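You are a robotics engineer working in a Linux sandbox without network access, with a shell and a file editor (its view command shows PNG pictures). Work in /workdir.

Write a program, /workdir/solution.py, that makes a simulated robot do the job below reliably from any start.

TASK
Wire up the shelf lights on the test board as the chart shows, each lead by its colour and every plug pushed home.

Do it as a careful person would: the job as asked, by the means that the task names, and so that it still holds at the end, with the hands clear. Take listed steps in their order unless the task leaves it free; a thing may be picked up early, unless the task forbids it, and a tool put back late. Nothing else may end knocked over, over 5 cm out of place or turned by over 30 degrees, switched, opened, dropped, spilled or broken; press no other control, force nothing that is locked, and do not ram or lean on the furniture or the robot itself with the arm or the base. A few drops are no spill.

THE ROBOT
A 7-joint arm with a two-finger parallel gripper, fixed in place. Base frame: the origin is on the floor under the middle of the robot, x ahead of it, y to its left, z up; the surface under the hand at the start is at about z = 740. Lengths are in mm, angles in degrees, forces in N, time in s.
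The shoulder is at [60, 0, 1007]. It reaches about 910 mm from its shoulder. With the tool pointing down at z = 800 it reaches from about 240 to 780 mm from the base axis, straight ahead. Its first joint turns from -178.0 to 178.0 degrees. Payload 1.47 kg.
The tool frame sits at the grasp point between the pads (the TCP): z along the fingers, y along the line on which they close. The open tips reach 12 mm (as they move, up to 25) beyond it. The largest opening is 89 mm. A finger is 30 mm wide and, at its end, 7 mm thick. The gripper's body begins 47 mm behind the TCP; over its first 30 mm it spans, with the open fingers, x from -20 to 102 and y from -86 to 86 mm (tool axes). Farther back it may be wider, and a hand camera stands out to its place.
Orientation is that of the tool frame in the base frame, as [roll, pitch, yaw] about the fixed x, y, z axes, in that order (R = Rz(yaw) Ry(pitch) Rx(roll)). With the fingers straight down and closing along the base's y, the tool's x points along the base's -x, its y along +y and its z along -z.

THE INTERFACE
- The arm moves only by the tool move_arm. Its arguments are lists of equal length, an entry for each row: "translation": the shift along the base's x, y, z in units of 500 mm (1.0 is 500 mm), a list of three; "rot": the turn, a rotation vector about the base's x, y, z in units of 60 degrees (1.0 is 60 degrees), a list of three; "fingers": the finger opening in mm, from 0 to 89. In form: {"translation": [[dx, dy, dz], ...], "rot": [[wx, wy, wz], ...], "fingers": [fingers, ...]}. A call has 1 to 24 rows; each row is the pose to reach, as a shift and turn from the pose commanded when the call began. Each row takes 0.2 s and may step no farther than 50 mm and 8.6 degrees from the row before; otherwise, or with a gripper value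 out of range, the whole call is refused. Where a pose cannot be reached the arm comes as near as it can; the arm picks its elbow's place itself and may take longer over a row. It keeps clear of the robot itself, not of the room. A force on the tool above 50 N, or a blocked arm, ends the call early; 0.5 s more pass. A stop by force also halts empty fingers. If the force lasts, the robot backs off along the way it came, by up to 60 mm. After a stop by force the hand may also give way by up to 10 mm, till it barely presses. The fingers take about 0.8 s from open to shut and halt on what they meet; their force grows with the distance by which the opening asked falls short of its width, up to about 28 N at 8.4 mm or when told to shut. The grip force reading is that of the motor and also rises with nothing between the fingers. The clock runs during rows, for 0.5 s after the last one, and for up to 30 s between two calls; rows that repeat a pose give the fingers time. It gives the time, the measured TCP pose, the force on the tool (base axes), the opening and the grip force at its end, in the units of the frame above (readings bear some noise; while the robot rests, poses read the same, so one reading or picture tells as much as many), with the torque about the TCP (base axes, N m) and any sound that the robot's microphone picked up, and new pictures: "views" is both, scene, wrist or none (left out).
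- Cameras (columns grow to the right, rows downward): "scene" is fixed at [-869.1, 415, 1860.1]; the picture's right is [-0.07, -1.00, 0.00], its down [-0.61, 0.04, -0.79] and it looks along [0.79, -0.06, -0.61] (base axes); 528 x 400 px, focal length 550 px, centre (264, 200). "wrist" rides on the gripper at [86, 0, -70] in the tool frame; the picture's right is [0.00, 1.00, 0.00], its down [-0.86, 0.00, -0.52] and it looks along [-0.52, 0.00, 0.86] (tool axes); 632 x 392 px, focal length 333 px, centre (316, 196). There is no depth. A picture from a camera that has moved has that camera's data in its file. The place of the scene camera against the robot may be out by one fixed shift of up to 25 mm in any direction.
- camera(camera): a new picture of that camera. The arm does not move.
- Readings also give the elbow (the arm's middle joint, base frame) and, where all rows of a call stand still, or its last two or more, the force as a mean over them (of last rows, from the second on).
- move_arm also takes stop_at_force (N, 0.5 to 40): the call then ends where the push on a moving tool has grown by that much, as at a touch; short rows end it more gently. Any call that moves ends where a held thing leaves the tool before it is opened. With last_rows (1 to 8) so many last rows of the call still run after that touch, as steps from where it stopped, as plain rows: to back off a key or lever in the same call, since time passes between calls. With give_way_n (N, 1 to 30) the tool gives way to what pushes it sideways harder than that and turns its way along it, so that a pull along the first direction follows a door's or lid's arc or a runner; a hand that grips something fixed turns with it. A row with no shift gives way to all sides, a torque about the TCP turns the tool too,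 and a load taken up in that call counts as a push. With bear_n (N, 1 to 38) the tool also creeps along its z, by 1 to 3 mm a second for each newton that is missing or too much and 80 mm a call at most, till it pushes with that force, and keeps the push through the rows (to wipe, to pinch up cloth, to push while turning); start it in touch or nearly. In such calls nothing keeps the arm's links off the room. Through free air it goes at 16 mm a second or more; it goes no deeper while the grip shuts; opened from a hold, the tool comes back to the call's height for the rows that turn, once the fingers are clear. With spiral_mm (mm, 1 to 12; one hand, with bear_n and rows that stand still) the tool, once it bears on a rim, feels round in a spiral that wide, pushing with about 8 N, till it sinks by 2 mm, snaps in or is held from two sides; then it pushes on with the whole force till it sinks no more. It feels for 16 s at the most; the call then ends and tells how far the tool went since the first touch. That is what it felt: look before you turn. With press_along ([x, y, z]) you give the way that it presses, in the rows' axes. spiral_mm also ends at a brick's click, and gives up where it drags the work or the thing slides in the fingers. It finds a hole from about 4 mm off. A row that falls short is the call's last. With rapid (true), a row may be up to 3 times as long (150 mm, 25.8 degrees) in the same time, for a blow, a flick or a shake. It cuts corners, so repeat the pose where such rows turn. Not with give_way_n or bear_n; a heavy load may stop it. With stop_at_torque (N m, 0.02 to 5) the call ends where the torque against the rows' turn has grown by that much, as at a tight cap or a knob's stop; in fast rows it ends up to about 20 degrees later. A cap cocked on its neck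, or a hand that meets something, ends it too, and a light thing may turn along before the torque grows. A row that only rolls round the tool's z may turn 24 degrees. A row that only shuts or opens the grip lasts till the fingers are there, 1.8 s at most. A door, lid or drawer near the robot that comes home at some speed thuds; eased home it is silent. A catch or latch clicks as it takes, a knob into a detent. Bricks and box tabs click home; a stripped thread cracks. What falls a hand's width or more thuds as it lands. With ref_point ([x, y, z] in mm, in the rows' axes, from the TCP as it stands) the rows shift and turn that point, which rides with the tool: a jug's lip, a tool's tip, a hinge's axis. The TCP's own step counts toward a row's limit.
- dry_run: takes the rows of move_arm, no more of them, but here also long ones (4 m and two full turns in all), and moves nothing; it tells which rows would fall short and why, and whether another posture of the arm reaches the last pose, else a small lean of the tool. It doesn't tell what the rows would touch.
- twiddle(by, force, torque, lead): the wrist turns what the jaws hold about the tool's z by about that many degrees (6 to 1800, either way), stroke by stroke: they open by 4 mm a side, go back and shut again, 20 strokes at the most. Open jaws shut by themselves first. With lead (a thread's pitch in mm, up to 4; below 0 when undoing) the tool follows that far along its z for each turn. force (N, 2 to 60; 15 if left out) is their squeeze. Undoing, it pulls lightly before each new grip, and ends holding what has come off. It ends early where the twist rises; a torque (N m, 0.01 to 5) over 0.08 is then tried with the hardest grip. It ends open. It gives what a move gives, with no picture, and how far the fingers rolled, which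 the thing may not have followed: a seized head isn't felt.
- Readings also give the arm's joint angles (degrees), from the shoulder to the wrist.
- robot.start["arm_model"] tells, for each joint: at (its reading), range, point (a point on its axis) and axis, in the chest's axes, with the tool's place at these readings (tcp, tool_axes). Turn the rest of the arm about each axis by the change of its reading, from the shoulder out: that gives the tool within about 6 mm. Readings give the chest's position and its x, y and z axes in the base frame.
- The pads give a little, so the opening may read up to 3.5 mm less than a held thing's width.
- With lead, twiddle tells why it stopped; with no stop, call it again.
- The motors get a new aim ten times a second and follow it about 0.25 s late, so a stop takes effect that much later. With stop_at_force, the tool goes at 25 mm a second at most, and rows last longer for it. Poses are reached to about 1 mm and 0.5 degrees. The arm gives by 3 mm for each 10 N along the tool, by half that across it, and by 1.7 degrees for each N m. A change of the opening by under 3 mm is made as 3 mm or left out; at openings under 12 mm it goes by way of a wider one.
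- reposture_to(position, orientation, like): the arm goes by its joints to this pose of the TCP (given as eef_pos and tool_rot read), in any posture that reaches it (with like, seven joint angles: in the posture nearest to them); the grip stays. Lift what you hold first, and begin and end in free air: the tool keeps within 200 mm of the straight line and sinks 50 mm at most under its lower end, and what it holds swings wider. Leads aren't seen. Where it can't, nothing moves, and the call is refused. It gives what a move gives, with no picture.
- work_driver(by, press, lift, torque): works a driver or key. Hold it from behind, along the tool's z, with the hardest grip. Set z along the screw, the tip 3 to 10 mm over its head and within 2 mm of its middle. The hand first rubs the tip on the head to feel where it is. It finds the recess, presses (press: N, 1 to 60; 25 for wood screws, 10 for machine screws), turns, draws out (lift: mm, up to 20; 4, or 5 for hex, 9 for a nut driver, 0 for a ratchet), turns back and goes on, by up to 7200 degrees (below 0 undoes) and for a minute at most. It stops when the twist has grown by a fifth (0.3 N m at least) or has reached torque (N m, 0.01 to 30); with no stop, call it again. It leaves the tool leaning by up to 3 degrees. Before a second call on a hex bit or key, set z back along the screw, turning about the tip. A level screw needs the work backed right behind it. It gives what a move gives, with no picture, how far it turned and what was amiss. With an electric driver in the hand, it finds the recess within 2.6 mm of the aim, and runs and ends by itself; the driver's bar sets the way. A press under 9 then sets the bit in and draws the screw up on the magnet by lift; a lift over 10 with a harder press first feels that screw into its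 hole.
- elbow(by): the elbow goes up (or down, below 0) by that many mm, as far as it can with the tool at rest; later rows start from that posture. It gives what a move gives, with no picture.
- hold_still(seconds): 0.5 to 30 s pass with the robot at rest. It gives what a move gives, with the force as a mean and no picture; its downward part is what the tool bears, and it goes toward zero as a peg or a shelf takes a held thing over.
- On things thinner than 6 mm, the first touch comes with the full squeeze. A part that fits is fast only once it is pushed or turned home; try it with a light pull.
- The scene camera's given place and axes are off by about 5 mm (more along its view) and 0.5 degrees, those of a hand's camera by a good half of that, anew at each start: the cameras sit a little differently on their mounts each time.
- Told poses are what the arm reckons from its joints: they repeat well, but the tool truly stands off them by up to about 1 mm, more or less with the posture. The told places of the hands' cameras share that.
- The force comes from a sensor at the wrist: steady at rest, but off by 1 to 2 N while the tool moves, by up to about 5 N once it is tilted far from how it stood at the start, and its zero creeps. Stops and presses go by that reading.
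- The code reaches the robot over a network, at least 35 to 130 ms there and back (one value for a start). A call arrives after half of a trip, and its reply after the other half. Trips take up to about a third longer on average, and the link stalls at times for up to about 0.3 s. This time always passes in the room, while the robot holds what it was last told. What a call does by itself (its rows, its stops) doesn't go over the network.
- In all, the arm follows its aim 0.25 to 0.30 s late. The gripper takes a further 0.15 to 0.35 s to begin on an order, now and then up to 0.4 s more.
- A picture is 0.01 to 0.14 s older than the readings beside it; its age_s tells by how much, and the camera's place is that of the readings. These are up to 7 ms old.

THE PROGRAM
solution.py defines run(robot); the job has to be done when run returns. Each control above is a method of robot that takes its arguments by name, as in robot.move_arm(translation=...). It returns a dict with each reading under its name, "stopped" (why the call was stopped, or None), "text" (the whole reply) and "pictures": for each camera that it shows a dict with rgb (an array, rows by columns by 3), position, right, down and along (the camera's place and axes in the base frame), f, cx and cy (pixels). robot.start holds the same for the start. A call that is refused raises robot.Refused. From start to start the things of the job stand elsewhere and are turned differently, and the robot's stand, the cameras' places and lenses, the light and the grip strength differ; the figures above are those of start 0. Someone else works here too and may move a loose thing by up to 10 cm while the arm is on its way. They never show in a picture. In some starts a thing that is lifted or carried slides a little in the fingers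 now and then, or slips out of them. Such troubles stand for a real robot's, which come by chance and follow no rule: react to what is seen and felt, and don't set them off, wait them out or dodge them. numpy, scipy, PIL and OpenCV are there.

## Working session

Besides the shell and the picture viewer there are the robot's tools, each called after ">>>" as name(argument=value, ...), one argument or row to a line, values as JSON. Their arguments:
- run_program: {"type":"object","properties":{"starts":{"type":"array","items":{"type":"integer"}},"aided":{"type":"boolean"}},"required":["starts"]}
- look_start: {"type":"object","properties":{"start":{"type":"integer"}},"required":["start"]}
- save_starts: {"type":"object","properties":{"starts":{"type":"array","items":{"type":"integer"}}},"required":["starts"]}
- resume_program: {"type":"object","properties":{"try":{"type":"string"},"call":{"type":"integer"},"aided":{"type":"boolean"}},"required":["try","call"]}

Start 0 reads:
clock: 0.0
eef_pos: [428.5, 318.7, 1028.0]
tool_rot: [-180.0, 0.0, -180.0]
ft_force: [0.0, 0.0, 0.0]
wrist_torque: [0.0, 0.0, 0.0]
width: 88.8
grip_force: 0.1
joint angles: [38.8, 1.7, 2.1, 104.9, 0.0, 73.4, -139.1]
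elbow: [106.0, 40.1, 1297.9]
chest position: [-0.0, -0.0, 1007.1]
chest axes: [[1.0, 0.0, 0.0], [0.0, 1.0, 0.0], [0.0, 0.0, 1.0]]
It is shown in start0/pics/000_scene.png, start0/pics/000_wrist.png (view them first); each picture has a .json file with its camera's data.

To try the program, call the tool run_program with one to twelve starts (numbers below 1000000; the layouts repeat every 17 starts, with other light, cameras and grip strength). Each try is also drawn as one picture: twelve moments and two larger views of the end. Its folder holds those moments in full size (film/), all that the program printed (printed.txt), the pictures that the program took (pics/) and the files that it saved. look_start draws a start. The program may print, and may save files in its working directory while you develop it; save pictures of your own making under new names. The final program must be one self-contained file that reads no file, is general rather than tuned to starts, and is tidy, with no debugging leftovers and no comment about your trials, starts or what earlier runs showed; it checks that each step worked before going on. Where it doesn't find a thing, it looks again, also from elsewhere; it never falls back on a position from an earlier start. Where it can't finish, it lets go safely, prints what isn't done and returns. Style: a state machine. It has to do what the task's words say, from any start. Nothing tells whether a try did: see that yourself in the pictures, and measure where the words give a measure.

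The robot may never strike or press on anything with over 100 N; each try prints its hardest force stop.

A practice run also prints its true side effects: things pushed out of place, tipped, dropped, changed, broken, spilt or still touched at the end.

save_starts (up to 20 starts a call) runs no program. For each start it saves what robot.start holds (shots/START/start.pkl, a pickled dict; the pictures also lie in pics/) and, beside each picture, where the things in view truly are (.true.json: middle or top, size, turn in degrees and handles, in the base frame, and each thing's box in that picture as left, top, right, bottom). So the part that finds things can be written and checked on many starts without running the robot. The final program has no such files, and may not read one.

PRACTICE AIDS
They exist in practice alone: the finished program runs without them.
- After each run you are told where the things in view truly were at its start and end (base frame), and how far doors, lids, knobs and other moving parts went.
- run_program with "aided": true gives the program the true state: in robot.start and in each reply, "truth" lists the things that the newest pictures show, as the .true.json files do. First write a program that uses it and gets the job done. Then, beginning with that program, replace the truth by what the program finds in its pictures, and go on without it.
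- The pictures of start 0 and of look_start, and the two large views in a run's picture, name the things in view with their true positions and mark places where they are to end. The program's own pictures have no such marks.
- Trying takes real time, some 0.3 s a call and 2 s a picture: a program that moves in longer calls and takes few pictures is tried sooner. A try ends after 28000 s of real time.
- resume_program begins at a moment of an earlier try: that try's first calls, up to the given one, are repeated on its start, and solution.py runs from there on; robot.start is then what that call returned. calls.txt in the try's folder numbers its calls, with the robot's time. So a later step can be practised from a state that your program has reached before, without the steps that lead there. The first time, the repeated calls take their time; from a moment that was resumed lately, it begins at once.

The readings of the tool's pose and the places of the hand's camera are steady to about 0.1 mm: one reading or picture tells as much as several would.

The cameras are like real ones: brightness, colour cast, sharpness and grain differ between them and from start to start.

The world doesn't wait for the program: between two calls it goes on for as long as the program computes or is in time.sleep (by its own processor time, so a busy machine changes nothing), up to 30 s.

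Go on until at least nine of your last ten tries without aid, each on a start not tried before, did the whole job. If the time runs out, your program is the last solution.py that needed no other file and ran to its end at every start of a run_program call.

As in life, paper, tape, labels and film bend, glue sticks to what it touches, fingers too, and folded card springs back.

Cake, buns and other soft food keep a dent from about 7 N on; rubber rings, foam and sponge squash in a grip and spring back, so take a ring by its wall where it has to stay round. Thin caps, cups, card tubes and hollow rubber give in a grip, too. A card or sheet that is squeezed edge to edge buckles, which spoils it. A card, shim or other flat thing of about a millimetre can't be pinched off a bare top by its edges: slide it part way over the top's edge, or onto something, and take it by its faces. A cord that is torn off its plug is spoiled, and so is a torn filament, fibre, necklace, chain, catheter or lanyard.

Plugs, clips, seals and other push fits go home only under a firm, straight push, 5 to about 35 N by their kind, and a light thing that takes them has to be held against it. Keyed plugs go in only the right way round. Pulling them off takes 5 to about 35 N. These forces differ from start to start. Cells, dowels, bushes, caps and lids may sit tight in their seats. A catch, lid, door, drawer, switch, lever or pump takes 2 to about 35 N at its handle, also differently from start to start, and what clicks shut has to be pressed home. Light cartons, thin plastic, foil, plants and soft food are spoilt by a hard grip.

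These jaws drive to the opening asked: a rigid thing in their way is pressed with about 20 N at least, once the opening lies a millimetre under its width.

```bash
cd /workdir; ls -laR . | head -50; cat start0/pics/*.json; nproc; python3 -c "import sys,cv2,numpy,scipy;print(sys.version,cv2.__version__,numpy.__version__,scipy.__version__)"
```

```text
.:
total 16
drwxr-xr-x  4 agent agent 4096 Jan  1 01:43 .
drwxr-xr-x 22 root  root  4096 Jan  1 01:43 ..
drwxr-xr-x  2 agent agent 4096 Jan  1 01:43 pics
drwxr-xr-x  3 agent agent 4096 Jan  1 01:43 start0

./pics:
total 8
drwxr-xr-x 2 agent agent 4096 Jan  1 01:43 .
drwxr-xr-x 4 agent agent 4096 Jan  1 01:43 ..

./start0:
total 12
drwxr-xr-x 3 agent agent 4096 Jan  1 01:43 .
drwxr-xr-x 4 agent agent 4096 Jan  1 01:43 ..
drwxr-xr-x 2 agent agent 4096 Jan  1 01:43 pics

./start0/pics:
total 684
drwxr-xr-x 2 agent agent   4096 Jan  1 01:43 .
drwxr-xr-x 3 agent agent   4096 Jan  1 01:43 ..
-rw-r--r-- 1 agent agent    198 Jan  1  1970 000_scene.json
-rw-r--r-- 1 agent agent 312547 Jan  1  1970 000_scene.png
-rw-r--r-- 1 agent agent    193 Jan  1  1970 000_wrist.json
-rw-r--r-- 1 agent agent 368403 Jan  1  1970 000_wrist.png
{"position": [-869.1, 415.0, 1860.1], "right": [-0.0701, -0.9975, 0.0], "down": [-0.6113, 0.0429, -0.7902], "along": [0.7883, -0.0554, -0.6128], "f": 549.5, "cx": 264.0, "cy": 200.0, "age_s": 0.105}{"position": [341.6, 319.0, 1098.0], "right": [0.0002, 1.0, 0.0004], "down": [0.8552, -0.0004, 0.5184], "along": [0.5184, 0.0003, -0.8552], "f": 333.3, "cx": 316.0, "cy": 196.0, "age_s": 0.029}2
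3.13.15 (main, Aug  5 2026, 12:25:43) [GCC 15.3.0] 4.12.0 2.3.5 1.16.1
```

View /workdir/start0/pics/000_scene.png

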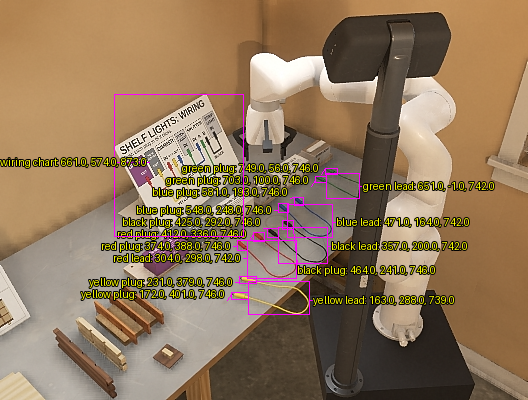

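View /workdir/start0/pics/000_wrist.png

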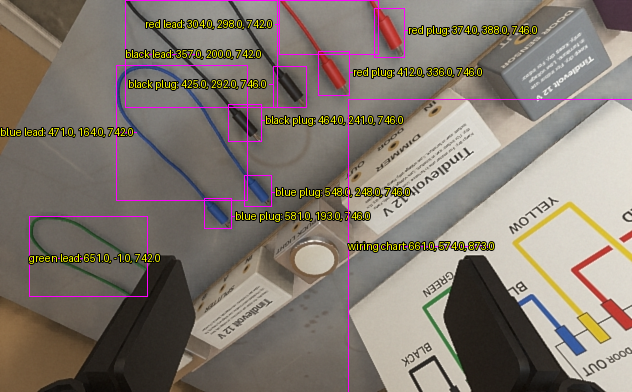

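>>> save_starts(
  starts=[0,1,2,3,4,5,6,7,8,9,10,11,12,13,14,15,16],
)

```text
shots/0: start.pkl, pics/000_scene.true.json, pics/000_wrist.true.json
shots/1: start.pkl, pics/000_scene.true.json, pics/000_wrist.true.json
shots/2: start.pkl, pics/000_scene.true.json, pics/000_wrist.true.json
shots/3: start.pkl, pics/000_scene.true.json, pics/000_wrist.true.json
shots/4: start.pkl, pics/000_scene.true.json, pics/000_wrist.true.json
shots/5: start.pkl, pics/000_scene.true.json, pics/000_wrist.true.json
shots/6: start.pkl, pics/000_scene.true.json, pics/000_wrist.true.json
shots/7: start.pkl, pics/000_scene.true.json, pics/000_wrist.true.json
shots/8: start.pkl, pics/000_scene.true.json, pics/000_wrist.true.json
shots/9: start.pkl, pics/000_scene.true.json, pics/000_wrist.true.json
shots/10: start.pkl, pics/000_scene.true.json, pics/000_wrist.true.json
shots/11: start.pkl, pics/000_scene.true.json, pics/000_wrist.true.json
shots/12: start.pkl, pics/000_scene.true.json, pics/000_wrist.true.json
shots/13: start.pkl, pics/000_scene.true.json, pics/000_wrist.true.json
shots/14: start.pkl, pics/000_scene.true.json, pics/000_wrist.true.json
shots/15: start.pkl, pics/000_scene.true.json, pics/000_wrist.true.json
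shots/16: start.pkl, pics/000_scene.true.json, pics/000_wrist.true.json
```

>>> look_start(
  start=1,
)

```text
clock: 0.0
eef_pos: [169.8, 433.9, 1066.2]
tool_rot: [180.0, 0.0, -180.0]
ft_force: [0.0, 0.0, 0.0]
wrist_torque: [0.0, 0.0, 0.0]
width: 88.7
grip_force: 0.0
joint angles: [75.0, -6.2, 0.7, 107.5, 0.1, 78.8, -104.2]
elbow: [65.2, 20.1, 1304.0]
chest position: [0.0, -0.1, 1007.0]
chest axes: [[1.0, 0.0, 0.0], [0.0, 1.0, 0.0], [0.0, 0.0, 1.0]]
pictures: runs/002_start1/pics/000_scene.png, runs/002_start1/pics/000_wrist.png
```

```bash
cd /workdir; ls -R shots/0 runs; cat shots/0/pics/000_scene.true.json; echo; cat shots/0/pics/000_wrist.true.json; python3 -c "
import pickle
d=pickle.load(open('shots/0/start.pkl','rb'))
for k,v in d.items():
    if k=='pictures':
        for c,p in v.items(): print(c,{a:(b if a!='rgb' else b.shape) for a,b in p.items()})
    else: print(k,':',v)
"
```

```text
runs:
002_start1

runs/002_start1:
pics

runs/002_start1/pics:
000_scene.json
000_scene.png
000_wrist.json
000_wrist.png

shots/0:
pics
start.pkl

shots/0/pics:
000_scene.json
000_scene.png
000_scene.true.json
000_wrist.json
000_wrist.png
000_wrist.true.json
{"time_s": 0.0, "things": [{"name": "red lead", "centre": [304.0, 298.0, 742.0], "corners": [[276.0, 238.0, 742.0], [394.0, 323.0, 746.0], [356.0, 375.0, 746.0], [239.0, 290.0, 742.0]], "top_z": 746.0, "box": [247, 240, 296, 278]}, {"name": "red plug", "centre": [374.0, 388.0, 746.0], "size": [12.0, 12.0, 48.0], "yaw": -54.0, "tilt": 90, "foot_top_z": [740.0, 752.0], "box": [237, 240, 247, 250]}, {"name": "red plug", "centre": [412.0, 336.0, 746.0], "size": [12.0, 12.0, 48.0], "yaw": -54.0, "tilt": 90, "foot_top_z": [740.0, 752.0], "box": [253, 232, 264, 241]}, {"name": "yellow lead", "centre": [163.0, 288.0, 739.0],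 "corners": [[116.0, 242.0, 730.0], [163.0, 222.0, 734.0], [223.0, 358.0, 746.0], [164.0, 381.0, 746.0]], "top_z": 746.0, "box": [248, 281, 309, 314]}, {"name": "yellow plug", "centre": [172.0, 401.0, 746.0], "size": [12.0, 12.0, 48.0], "yaw": -21.0, "tilt": 90, "foot_top_z": [740.0, 753.0], "box": [231, 292, 248, 299]}, {"name": "yellow plug", "centre": [231.0, 379.0, 746.0], "size": [12.0, 12.0, 48.0], "yaw": -21.0, "tilt": 90, "foot_top_z": [739.0, 753.0], "box": [239, 276, 256, 283]}, {"name": "blue lead", "centre": [471.0, 164.0, 742.0], "corners": [[430.0, 110.0, 742.0], [562.0, 181.0, 746.0], [529.0, 236.0, 746.0], [407.0, 156.0, 742.0]], "top_z": 746.0, "box": [287, 204, 332, 237]}, {"name": "blue plug", "centre": [548.0, 248.0, 746.0], "size": [12.0, 12.0, 48.0], "yaw": -59.0, "tilt": 90, "foot_top_z": [740.0, 752.0], "box": [278, 203, 288, 212]}, {"name": "blue plug", "centre": [581.0, 193.0, 746.0], "size": [12.0, 12.0, 48.0], "yaw": -59.0, "tilt": 90, "foot_top_z": [740.0, 753.0], "box": [294, 197, 303, 205]}, {"name": "green lead", "centre": [651.0, -1.0, 742.0], "corners": [[591.0, -34.0, 742.0], [629.0, -64.0, 742.0], [734.0, 40.0, 746.0], [687.0, 84.0, 746.0]], "top_z": 746.0, "box": [326, 173, 359, 198]}, {"name": "green plug", "centre": [703.0, 100.0, 746.0], "size": [12.0, 12.0, 48.0], "yaw": -44.0, "tilt": 90, "foot_top_z": [740.0, 752.0], "box": [315, 176, 326, 182]}, {"name": "green plug", "centre": [749.0, 56.0, 746.0], "size": [12.0, 12.0, 48.0], "yaw": -44.0, "tilt": 90, "foot_top_z": [740.0, 752.0], "box": [325, 168, 337, 174]}, {"name": "black lead", "centre": [357.0, 200.0, 742.0], "corners": [[321.0, 142.0, 742.0], [446.0, 227.0, 746.0], [407.0, 278.0, 746.0], [293.0, 182.0, 742.0]], "top_z": 746.0, "box": [278, 227, 327, 263]}, {"name": "black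 plug", "centre": [425.0, 292.0, 746.0], "size": [12.0, 12.0, 48.0], "yaw": -53.0, "tilt": 90, "foot_top_z": [740.0, 752.0], "box": [267, 228, 278, 237]}, {"name": "black plug", "centre": [464.0, 241.0, 746.0], "size": [12.0, 12.0, 48.0], "yaw": -53.0, "tilt": 90, "foot_top_z": [740.0, 752.0], "box": [282, 220, 293, 229]}, {"name": "wiring chart", "centre": [661.0, 574.0, 873.0], "size": [420.0, 193.0, 265.0], "yaw": -38.0, "tilt": 0, "foot_top_z": [740.0, 1005.0], "box": [114, 94, 243, 236]}]}
{"time_s": 0.0, "things": [{"name": "red lead", "centre": [304.0, 298.0, 742.0], "corners": [[276.0, 238.0, 742.0], [394.0, 323.0, 746.0], [356.0, 375.0, 746.0], [239.0, 290.0, 742.0]], "top_z": 746.0, "box": [279, 0, 378, 54]}, {"name": "red plug", "centre": [374.0, 388.0, 746.0], "size": [12.0, 12.0, 48.0], "yaw": -54.0, "tilt": 90, "foot_top_z": [740.0, 752.0], "box": [374, 8, 404, 57]}, {"name": "red plug", "centre": [412.0, 336.0, 746.0], "size": [12.0, 12.0, 48.0], "yaw": -54.0, "tilt": 90, "foot_top_z": [740.0, 752.0], "box": [318, 51, 349, 95]}, {"name": "yellow lead", "centre": [163.0, 288.0, 739.0], "corners": [[116.0, 242.0, 730.0], [163.0, 222.0, 734.0], [223.0, 358.0, 746.0], [164.0, 381.0, 746.0]], "top_z": 746.0}, {"name": "yellow plug", "centre": [172.0, 401.0, 746.0], "size": [12.0, 12.0, 48.0], "yaw": -21.0, "tilt": 90, "foot_top_z": [740.0, 753.0]}, {"name": "yellow plug", "centre": [231.0, 379.0, 746.0], "size": [12.0, 12.0, 48.0], "yaw": -21.0, "tilt": 90, "foot_top_z": [739.0, 753.0]}, {"name": "blue lead", "centre": [471.0, 164.0, 742.0], "corners": [[430.0, 110.0, 742.0], [562.0, 181.0, 746.0], [529.0, 236.0, 746.0], [407.0, 156.0, 742.0]], "top_z": 746.0, "box": [116, 65, 247, 200]}, {"name": "blue plug", "centre": [548.0, 248.0, 746.0], "size": [12.0, 12.0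, 48.0], "yaw": -59.0, "tilt": 90, "foot_top_z": [740.0, 752.0], "box": [244, 175, 271, 206]}, {"name": "blue plug", "centre": [581.0, 193.0, 746.0], "size": [12.0, 12.0, 48.0], "yaw": -59.0, "tilt": 90, "foot_top_z": [740.0, 753.0], "box": [204, 198, 231, 228]}, {"name": "green lead", "centre": [651.0, -1.0, 742.0], "corners": [[591.0, -34.0, 742.0], [629.0, -64.0, 742.0], [734.0, 40.0, 746.0], [687.0, 84.0, 746.0]], "top_z": 746.0, "box": [29, 216, 147, 296]}, {"name": "green plug", "centre": [703.0, 100.0, 746.0], "size": [12.0, 12.0, 48.0], "yaw": -44.0, "tilt": 90, "foot_top_z": [740.0, 752.0]}, {"name": "green plug", "centre": [749.0, 56.0, 746.0], "size": [12.0, 12.0, 48.0], "yaw": -44.0, "tilt": 90, "foot_top_z": [740.0, 752.0]}, {"name": "black lead", "centre": [357.0, 200.0, 742.0], "corners": [[321.0, 142.0, 742.0], [446.0, 227.0, 746.0], [407.0, 278.0, 746.0], [293.0, 182.0, 742.0]], "top_z": 746.0, "box": [125, 0, 277, 107]}, {"name": "black plug", "centre": [425.0, 292.0, 746.0], "size": [12.0, 12.0, 48.0], "yaw": -53.0, "tilt": 90, "foot_top_z": [740.0, 752.0], "box": [273, 66, 306, 107]}, {"name": "black plug", "centre": [464.0, 241.0, 746.0], "size": [12.0, 12.0, 48.0], "yaw": -53.0, "tilt": 90, "foot_top_z": [740.0, 752.0], "box": [228, 104, 261, 141]}, {"name": "wiring chart", "centre": [661.0, 574.0, 873.0], "size": [420.0, 193.0, 265.0], "yaw": -38.0, "tilt": 0, "foot_top_z": [740.0, 1005.0], "box": [348, 99, 632, 392]}]}stopped : None
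text : clock: 0.0
eef_pos: [428.5, 318.7, 1028.0]
tool_rot: [-180.0, 0.0, -180.0]
ft_force: [0.0, 0.0, 0.0]
wrist_torque: [0.0, 0.0, 0.0]
width: 88.8
grip_force: 0.1
joint angles: [38.8, 1.7, 2.1, 104.9, 0.0, 73.4, -139.1]
elbow: [106.0, 40.1, 1297.9]
chest position: [-0.0, -0.0, 1007.1]
chest axes: [[1.0, 0.0, 0.0], [0.0, 1.0, 0.0], [0.0, 0.0, 1.0]]
clock : 0.0
eef_pos : [428.5, 318.7, 1028.0]
tool_rot : [-180.0, 0.0, -180.0]
ft_force : [0.0, 0.0, 0.0]
wrist_torque : [0.0, 0.0, 0.0]
width : 88.8
grip_force : 0.1
joint angles : [38.8, 1.7, 2.1, 104.9, 0.0, 73.4, -139.1]
elbow : [106.0, 40.1, 1297.9]
chest position : [-0.0, -0.0, 1007.1]
chest axes : [[1.0, 0.0, 0.0], [0.0, 1.0, 0.0], [0.0, 0.0, 1.0]]
scene {'position': array([-869.1,  415. , 1860.1]), 'right': array([-0.0701, -0.9975,  0.    ]), 'down': array([-0.6113,  0.0429, -0.7902]), 'along': array([ 0.7883, -0.0554, -0.6128]), 'f': 549.5, 'cx': 264.0, 'cy': 200.0, 'age_s': 0.105, 'rgb': (400, 528, 3)}
wrist {'position': array([ 341.6,  319. , 1098. ]), 'right': array([2.e-04, 1.e+00, 4.e-04]), 'down': array([ 8.552e-01, -4.000e-04,  5.184e-01]), 'along': array([ 5.184e-01,  3.000e-04, -8.552e-01]), 'f': 333.3, 'cx': 316.0, 'cy': 196.0, 'age_s': 0.029, 'rgb': (392, 632, 3)}
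arm_model : {'at': [38.8, 1.65, 2.08, 104.94, -0.04, 73.41, -139.1], 'range': [[-175.0, 175.0], [-116.0, 118.0], [-175.0, 175.0], [-3.0, 181.0], [-175.0, 175.0], [-95.0, 178.0], [-175.0, 175.0]], 'point': [[60.0, 0.0, 0.0], [60.0, 0.0, 0.0], [66.6, 5.3, 292.9], [106.3, 39.6, 291.4], [371.2, 268.9, 267.9], [371.2, 268.9, 267.9], [428.6, 318.7, 170.9]], 'axis': [[0.0, 0.0, 1.0], [-0.6266, 0.7793, 0.0], [0.0225, 0.0181, 0.9996], [-0.6544, 0.7561, 0.001], [0.7245, 0.6274, -0.2854], [-0.6546, 0.756, 0.0004], [-0.0001, 0.0003, -1.0]], 'slides': [False, False, False, False, False, False, False], 'tcp': [428.6, 318.8, 21.1], 'tool_axes': [[-1.0, 0.0002, 0.0002], [0.0002, 1.0, 0.0003], [-0.0001, 0.0003, -1.0]]}
```

```bash
cd /workdir; mkdir -p tmp; python3 -c "
import pickle,numpy as np,cv2
from PIL import Image
S=[];W=[]
for i in range(17):
    d=pickle.load(open(f'shots/{i}/start.pkl','rb'))
    print(i,d['eef_pos'],d['tool_rot'],d['pictures']['scene']['position'],d['pictures']['scene']['f'],d['pictures']['wrist']['f'],d['pictures']['scene']['rgb'].shape,d['pictures']['wrist']['rgb'].shape)
    S.append(d['pictures']['scene']['rgb']);W.append(d['pictures']['wrist']['rgb'])
def grid(L,n,c):
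    L=L+[np.zeros_like(L[0])]*(-len(L)%c)
    Image.fromarray(np.vstack([np.hstack(L[i:i+c]) for i in range(0,len(L),c)])).save(n)
grid(S[:9],'tmp/s0.png',3);grid(S[9:],'tmp/s1.png',3);grid(W[:9],'tmp/w0.png',3);grid(W[9:],'tmp/w1.png',3)
"
```

```text
0 [428.5, 318.7, 1028.0] [-180.0, 0.0, -180.0] [-869.1  415.  1860.1] 549.5 333.3 (400, 528, 3) (392, 632, 3)
1 [169.8, 433.9, 1066.2] [180.0, 0.0, -180.0] [-207.5  763.3 1094.5] 538.7 333.3 (400, 528, 3) (392, 632, 3)
2 [403.0, 275.0, 1050.9] [-179.9, 0.0, -180.0] [-224.3  334.1 1467. ] 477.4 333.3 (400, 528, 3) (392, 632, 3)
3 [485.6, -81.5, 1023.0] [180.0, 0.0, -180.0] [-557.5  472.4 1580.5] 549.5 333.3 (400, 528, 3) (392, 632, 3)
4 [290.1, -384.9, 1054.2] [-180.0, 0.0, -180.0] [ 149.9  274.3 1572.1] 504.8 333.3 (400, 528, 3) (392, 632, 3)
5 [433.3, -65.5, 1089.5] [-179.9, 0.0, 179.9] [ 156.1 -384.  1744.5] 362.5 333.3 (400, 528, 3) (392, 632, 3)
6 [347.4, 371.9, 1037.7] [180.0, 0.0, -179.9] [-506.2  434.7 1691.4] 549.5 333.3 (400, 528, 3) (392, 632, 3)
7 [455.1, -190.6, 1063.5] [-180.0, 0.0, -179.9] [ 138.2  427.2 1401.5] 447.9 333.3 (400, 528, 3) (392, 632, 3)
8 [479.6, -184.8, 1034.9] [180.0, 0.0, 180.0] [   3.2  326.  1457. ] 473.9 333.3 (400, 528, 3) (392, 632, 3)
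9 [407.5, 174.0, 1112.7] [-179.9, 0.1, 179.9] [-242.3  459.3 1392. ] 489.4 333.3 (400, 528, 3) (392, 632, 3)
10 [475.8, -66.2, 1032.3] [-180.0, 0.0, -180.0] [-300.7  496.5 1834.7] 549.5 333.3 (400, 528, 3) (392, 632, 3)
11 [457.4, -69.9, 1044.6] [-179.9, 0.0, -179.9] [-363.7  375.1 1361.8] 496.1 333.3 (400, 528, 3) (392, 632, 3)
12 [352.5, 132.9, 1029.2] [-180.0, 0.0, -180.0] [ -71.9  432.5 1566.1] 445.6 333.3 (400, 528, 3) (392, 632, 3)
13 [282.4, 345.2, 1030.1] [179.9, -0.1, -180.0] [ 515.8 -109.5 1728.9] 387.2 333.3 (400, 528, 3) (392, 632, 3)
14 [286.0, -314.0, 1056.6] [180.0, 0.0, 180.0] [   8.9  400.4 1934.2] 549.5 333.3 (400, 528, 3) (392, 632, 3)
15 [433.1, -35.6, 1116.7] [180.0, 0.0, -179.9] [ 110.   560.7 1484.3] 465.1 333.3 (400, 528, 3) (392, 632, 3)
16 [391.1, -24.5, 1077.8] [-180.0, 0.0, 180.0] [ 196.1  466.3 1391.8] 507.8 333.3 (400, 528, 3) (392, 632, 3)
```

View /workdir/tmp/s0.png

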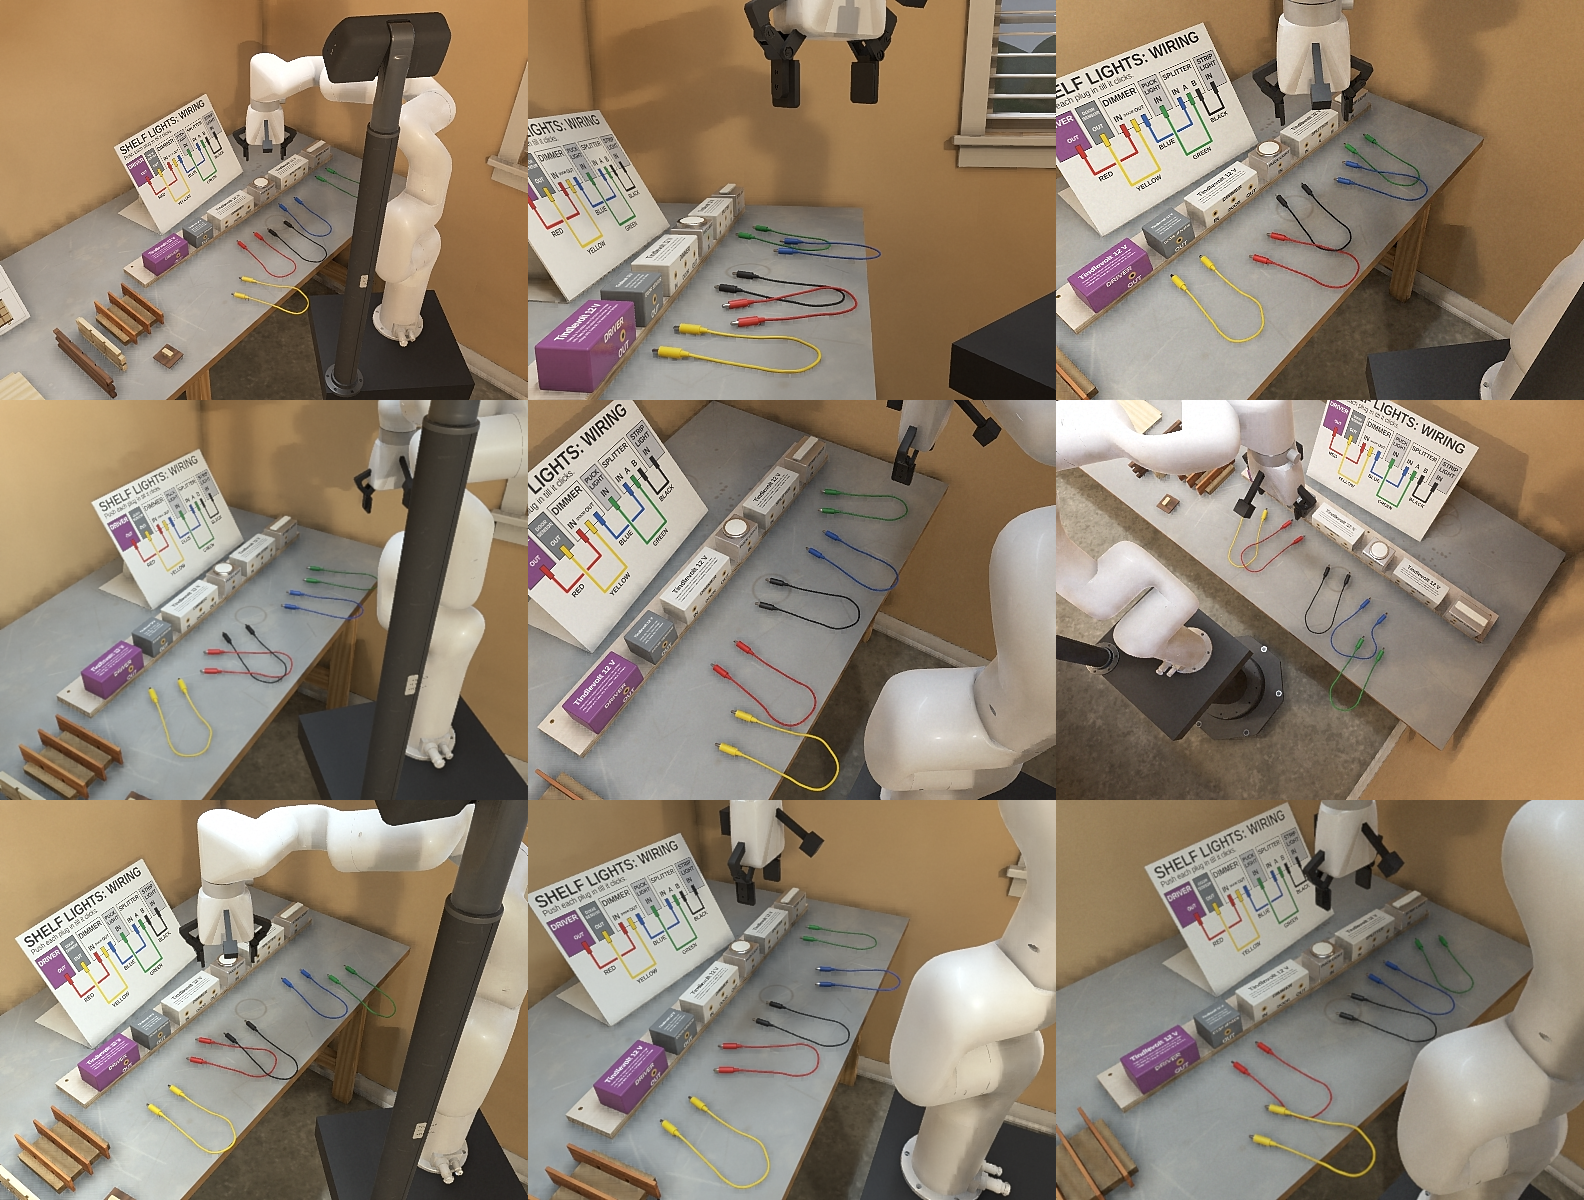

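View /workdir/tmp/s1.png

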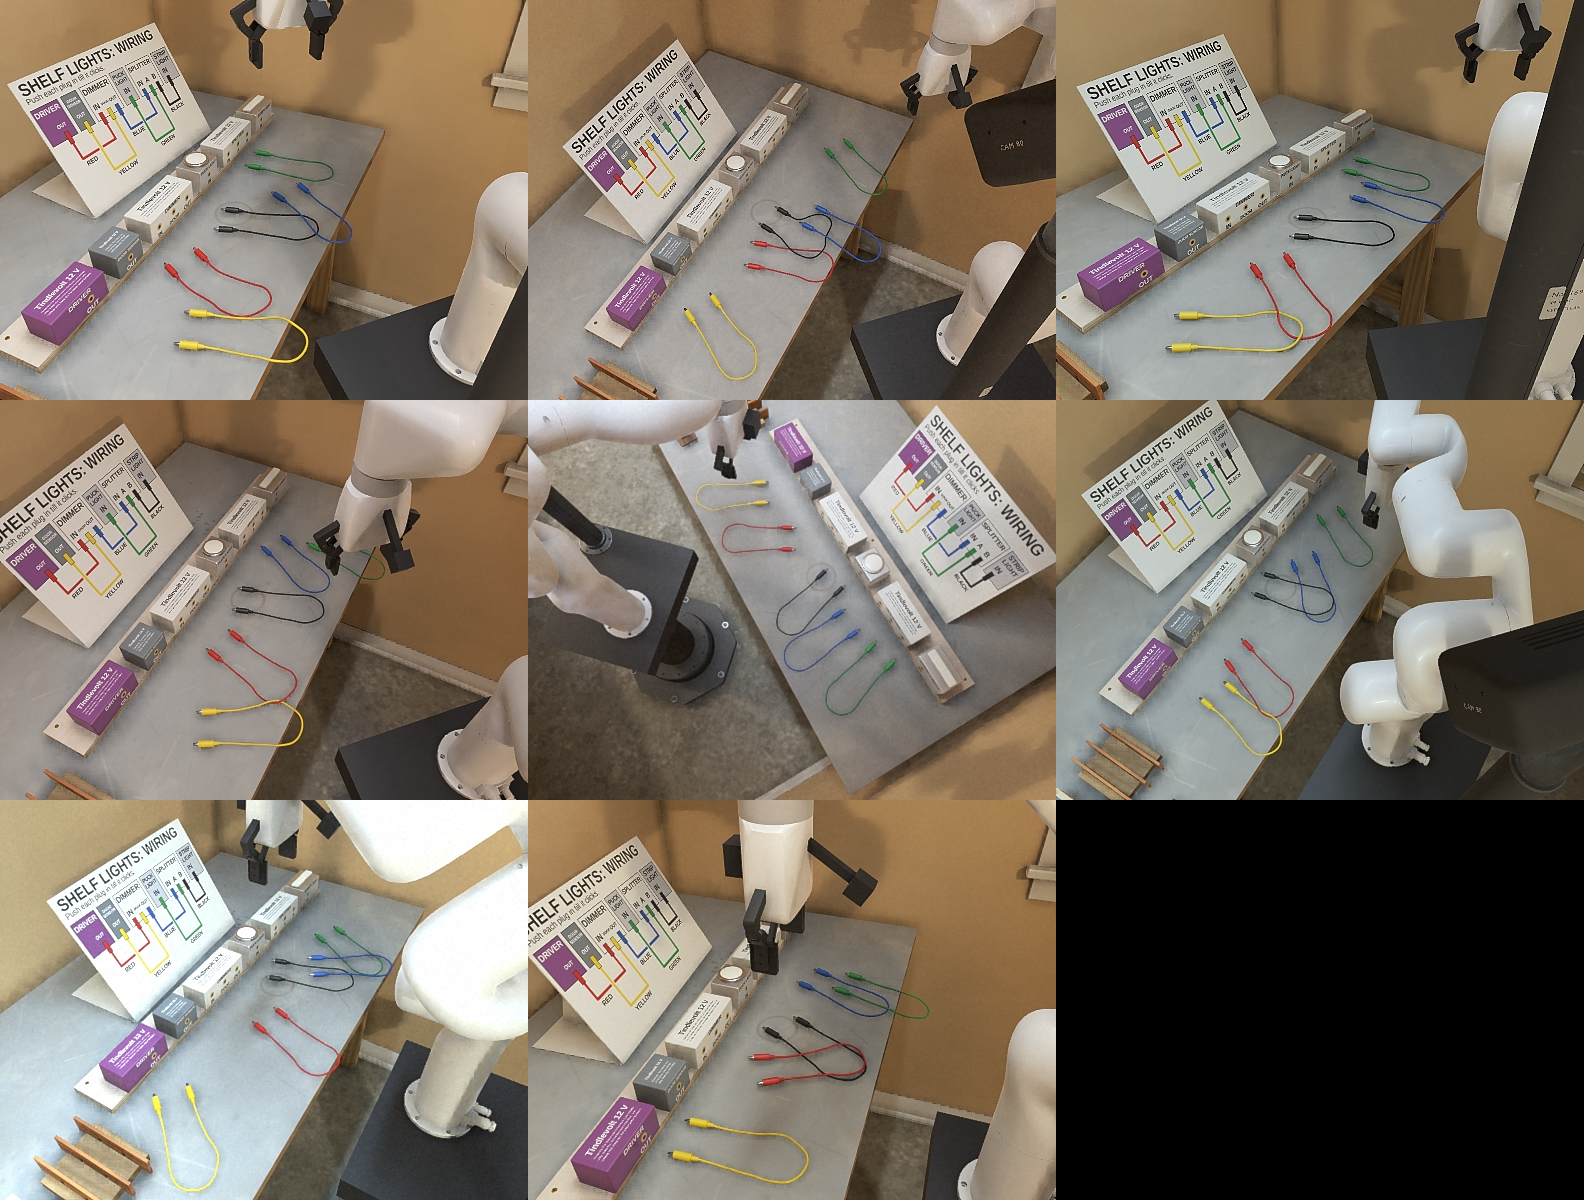

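View /workdir/tmp/w0.png

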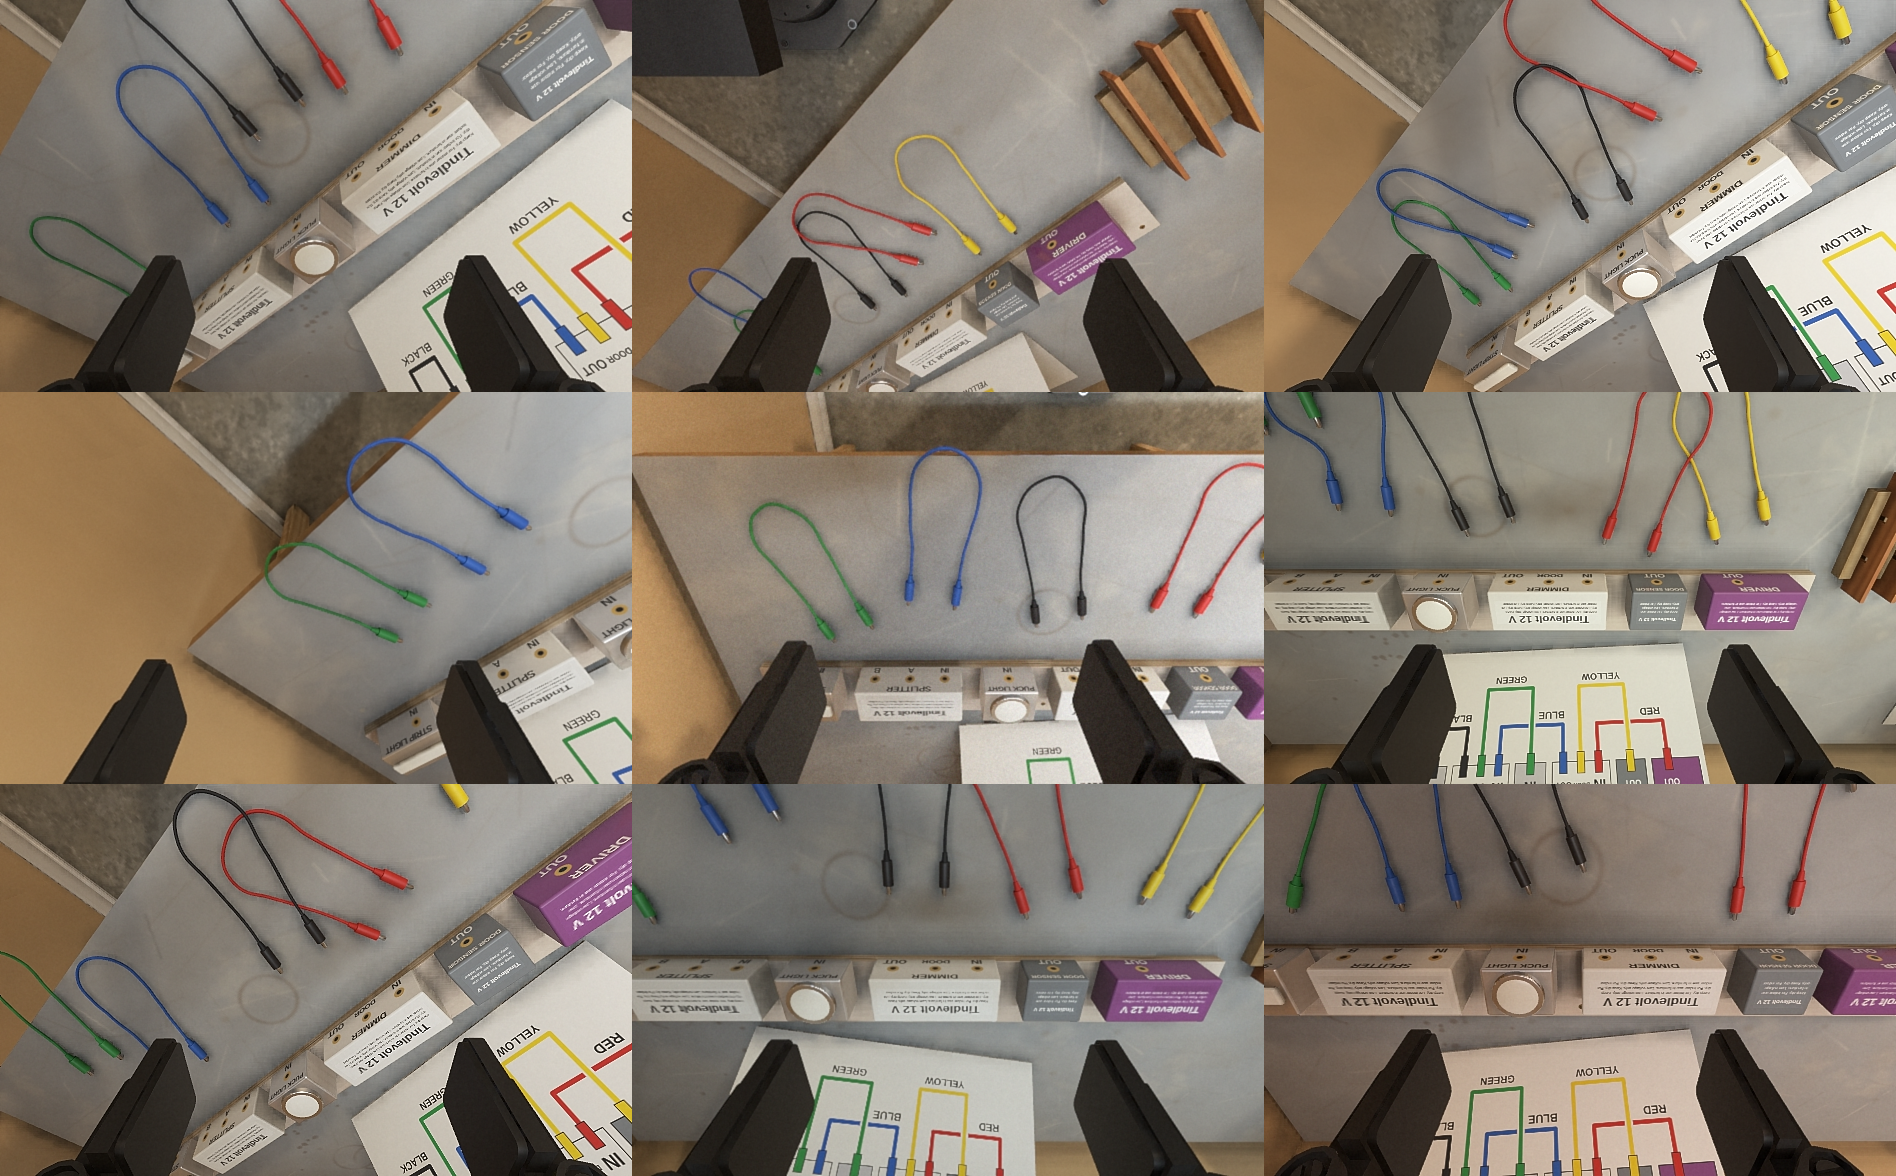

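View /workdir/tmp/w1.png

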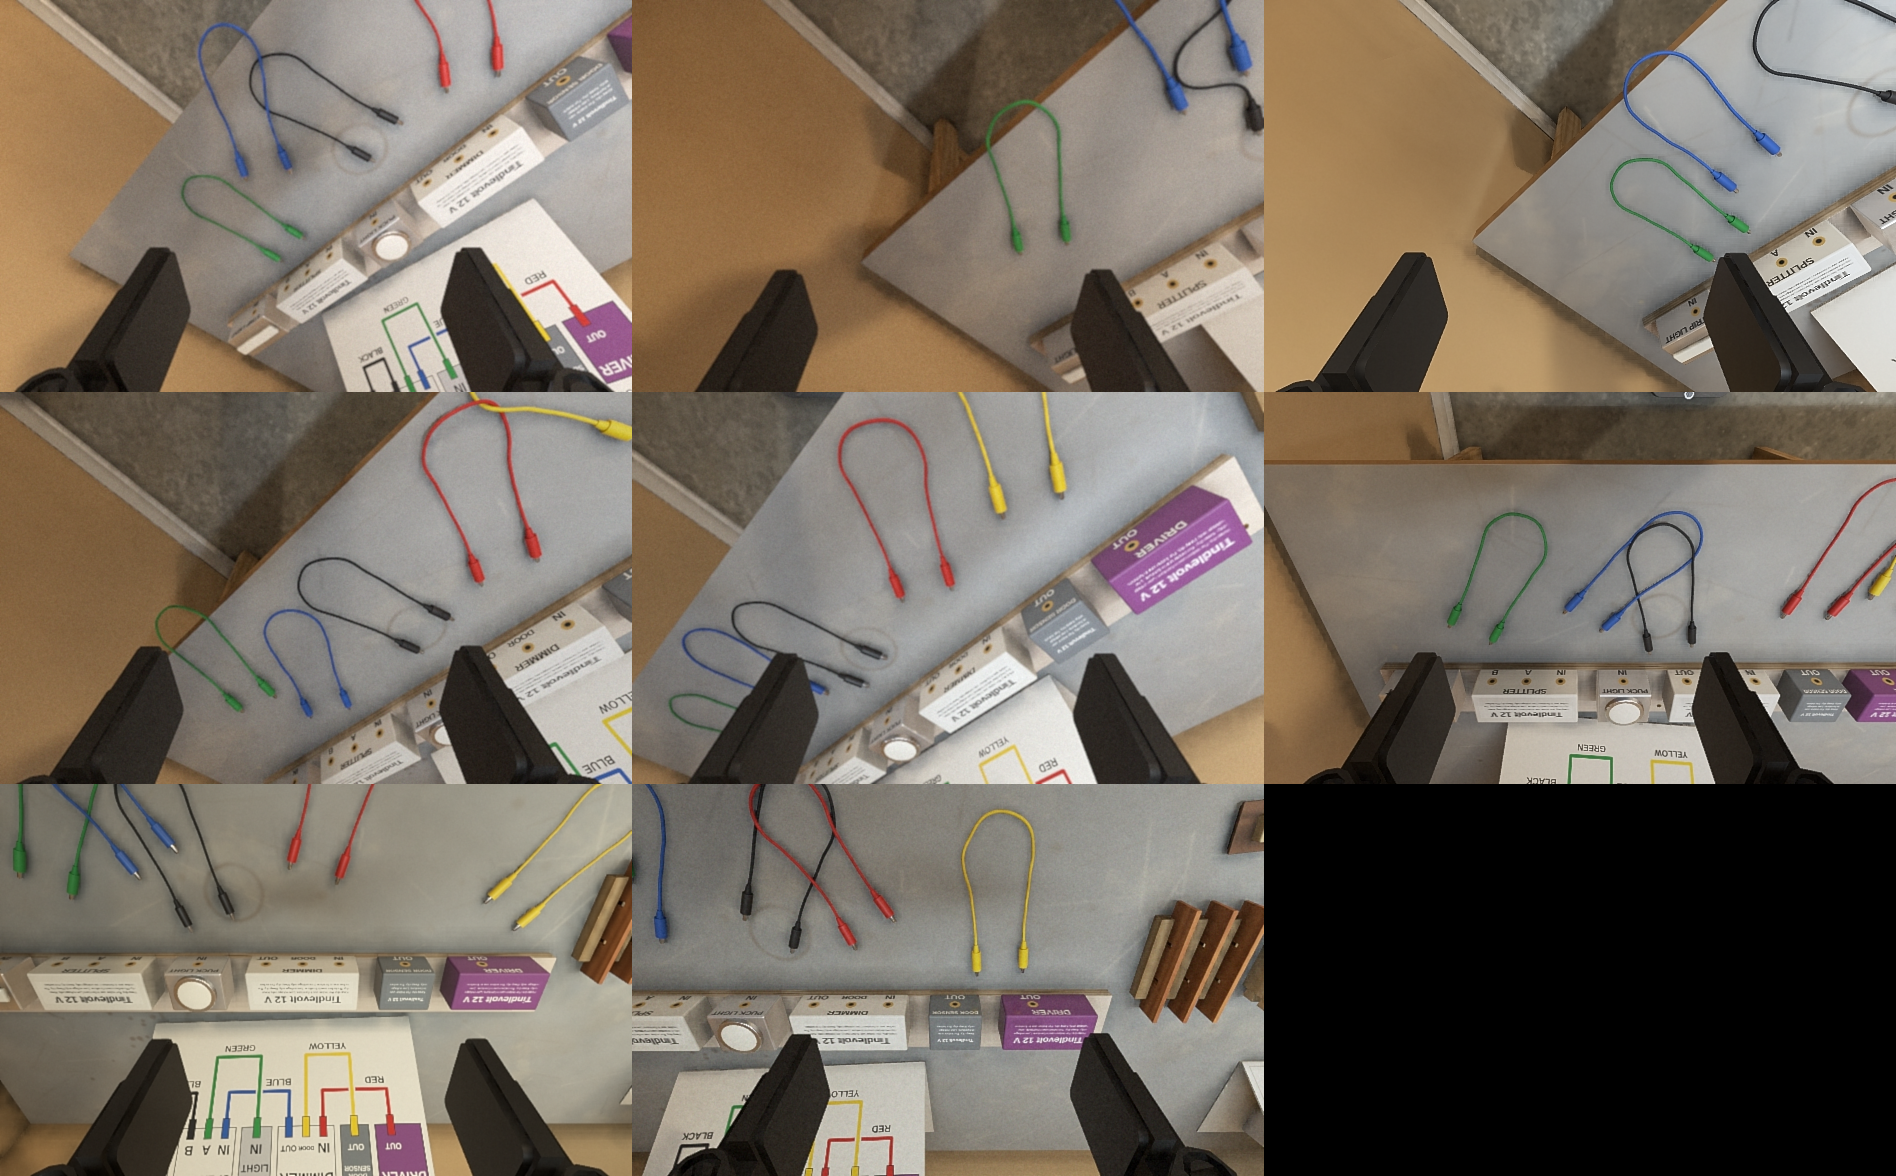

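```bash
cd /workdir; python3 -c "
import json
for i in range(17):
    T={}
    seen=set()
    print('---',i)
    for c in ['scene','wrist']:
        for t in json.load(open(f'shots/{i}/pics/000_{c}.true.json'))['things']:
            k=(t['name'],tuple(t['centre']))
            if k in seen or 'lead' in t['name']: continue
            seen.add(k)
            T.setdefault(t['name'],[]).append((t['centre'],t.get('yaw')))
    print('; '.join(n.split()[0]+' '+' '.join('%d,%d,%d/%d'%(*c,y) for c,y in v) for n,v in T.items()))
"
python3 -c "
import pickle,cv2
from PIL import Image
d=pickle.load(open('/workdir/shots/16/start.pkl','rb'))
Image.fromarray(d['pictures']['scene']['rgb']).resize((1584,1200),Image.LANCZOS).save('/workdir/tmp/a.png')
"
```

```text
--- 0
red 374,388,746/-54 412,336,746/-54; yellow 172,401,746/-21 231,379,746/-21; blue 548,248,746/-59 581,193,746/-59; green 703,100,746/-44 749,56,746/-44; black 425,292,746/-53 464,241,746/-53; wiring 661,574,873/-38
--- 1
red 374,391,746/-23 433,369,746/-20; yellow 363,514,746/-51 404,465,746/-51; blue 581,162,746/-49 623,114,746/-48; green 715,167,746/-69 738,107,746/-69; black 492,349,746/-59 525,295,746/-59; compartment 57,580,752/-39
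--- 2
red 378,383,746/-26 431,347,746/-24; yellow 341,533,746/-51 381,483,746/-51; blue 582,190,746/-26 638,163,746/-32; green 699,156,746/-58 732,101,746/-58; black 535,333,746/-63 564,276,746/-64
--- 3
red 329,367,746/-15 391,350,747/-15; yellow 285,496,746/-78 299,433,746/-78; blue 519,132,746/-28 575,102,746/-28; green 621,42,746/-26 679,14,746/-26; black 434,312,746/-76 451,252,746/-75
--- 4
red 462,-35,746/-98 453,-98,746/-98; yellow 369,79,746/-82 378,17,746/-82; blue 447,-373,746/-97 439,-436,746/-97; green 481,-502,746/-67 506,-560,746/-67; black 465,-201,746/-78 478,-263,746/-78
--- 5
red 523,35,746/-102 505,-26,746/-105; yellow 479,168,746/-65 506,110,746/-67; blue 466,-303,746/-97 459,-366,746/-97; green 364,-358,747/-83 372,-421,746/-83; black 476,-156,746/-74 494,-218,746/-74
--- 6
red 354,454,746/-24 414,430,746/-22; yellow 227,548,746/-46 272,502,746/-46; blue 598,198,746/-62 628,142,746/-62; green 594,72,746/-59 626,17,746/-59; black 414,369,746/-57 448,315,746/-59; wiring 650,635,873/-38
--- 7
red 470,-45,746/-67 495,-103,746/-67; yellow 493,106,746/-105 476,44,746/-105; blue 388,-374,746/-70 410,-433,746/-70; green 501,-550,746/-82 509,-613,746/-82; black 465,-194,746/-91 463,-258,746/-91; wiring 815,-281,873/-100
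--- 8
red 505,56,746/-84 512,-8,746/-84; yellow 359,121,746/-63 386,65,747/-62; blue 498,-319,746/-87 502,-383,746/-87; green 507,-495,746/-121 474,-550,746/-121; black 460,-186,746/-68 484,-245,746/-68; wiring 820,-224,873/-83
--- 9
red 390,396,746/-72 410,335,746/-72; yellow 222,405,746/-28 277,375,746/-28; blue 527,129,746/-71 539,65,746/-78; green 657,137,746/-39 707,97,746/-39; black 464,269,746/-26 519,238,746/-30
--- 10
red 367,379,746/-28 424,348,746/-28; yellow 287,543,746/-71 307,482,746/-71; blue 438,225,747/-51 478,176,746/-50; green 652,90,746/-74 670,29,746/-74; black 463,321,746/-54 501,269,746/-54
--- 11
red 324,384,746/-69 343,323,746/-72; yellow 168,503,746/-6 232,497,746/-8; blue 525,151,746/-37 576,112,746/-37; green 641,145,746/-36 693,107,746/-36; black 411,292,746/-14 473,276,746/-14
--- 12
red 425,383,746/-59 457,326,746/-60; yellow 246,444,746/-16 305,424,746/-15; blue 680,181,746/-71 701,120,746/-71; green 656,61,746/-58 689,8,746/-58; black 519,294,746/-28 575,264,746/-28
--- 13
red 390,346,746/-75 407,284,746/-75; yellow 277,459,746/-70 299,399,746/-70; blue 582,148,746/-40 631,107,746/-40; green 682,87,746/-29 738,56,746/-29; black 514,241,746/-30 569,209,746/-30; short 178,621,767/45
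--- 14
red 458,49,746/-110 455,-17,746/-106; yellow 446,150,746/-96 423,90,746/-97; blue 485,-267,747/-129 451,-320,746/-128; green 506,-434,746/-120 474,-490,746/-120; black 508,-146,746/-81 523,-210,746/-76
--- 15
red 444,-3,746/-107 425,-64,746/-107; yellow 512,256,746/-128 473,206,746/-128; blue 408,-223,746/-56 440,-276,746/-61; green 465,-354,746/-117 437,-411,746/-114; black 492,-158,746/-73 511,-219,746/-73
--- 16
red 442,-105,746/-58 479,-156,746/-69; yellow 513,79,746/-85 519,15,746/-85; blue 469,-395,746/-110 447,-455,746/-110; green 389,-401,746/-104 374,-463,746/-104; black 484,-226,746/-113 437,-275,746/-113; short 515,263,767/0
```

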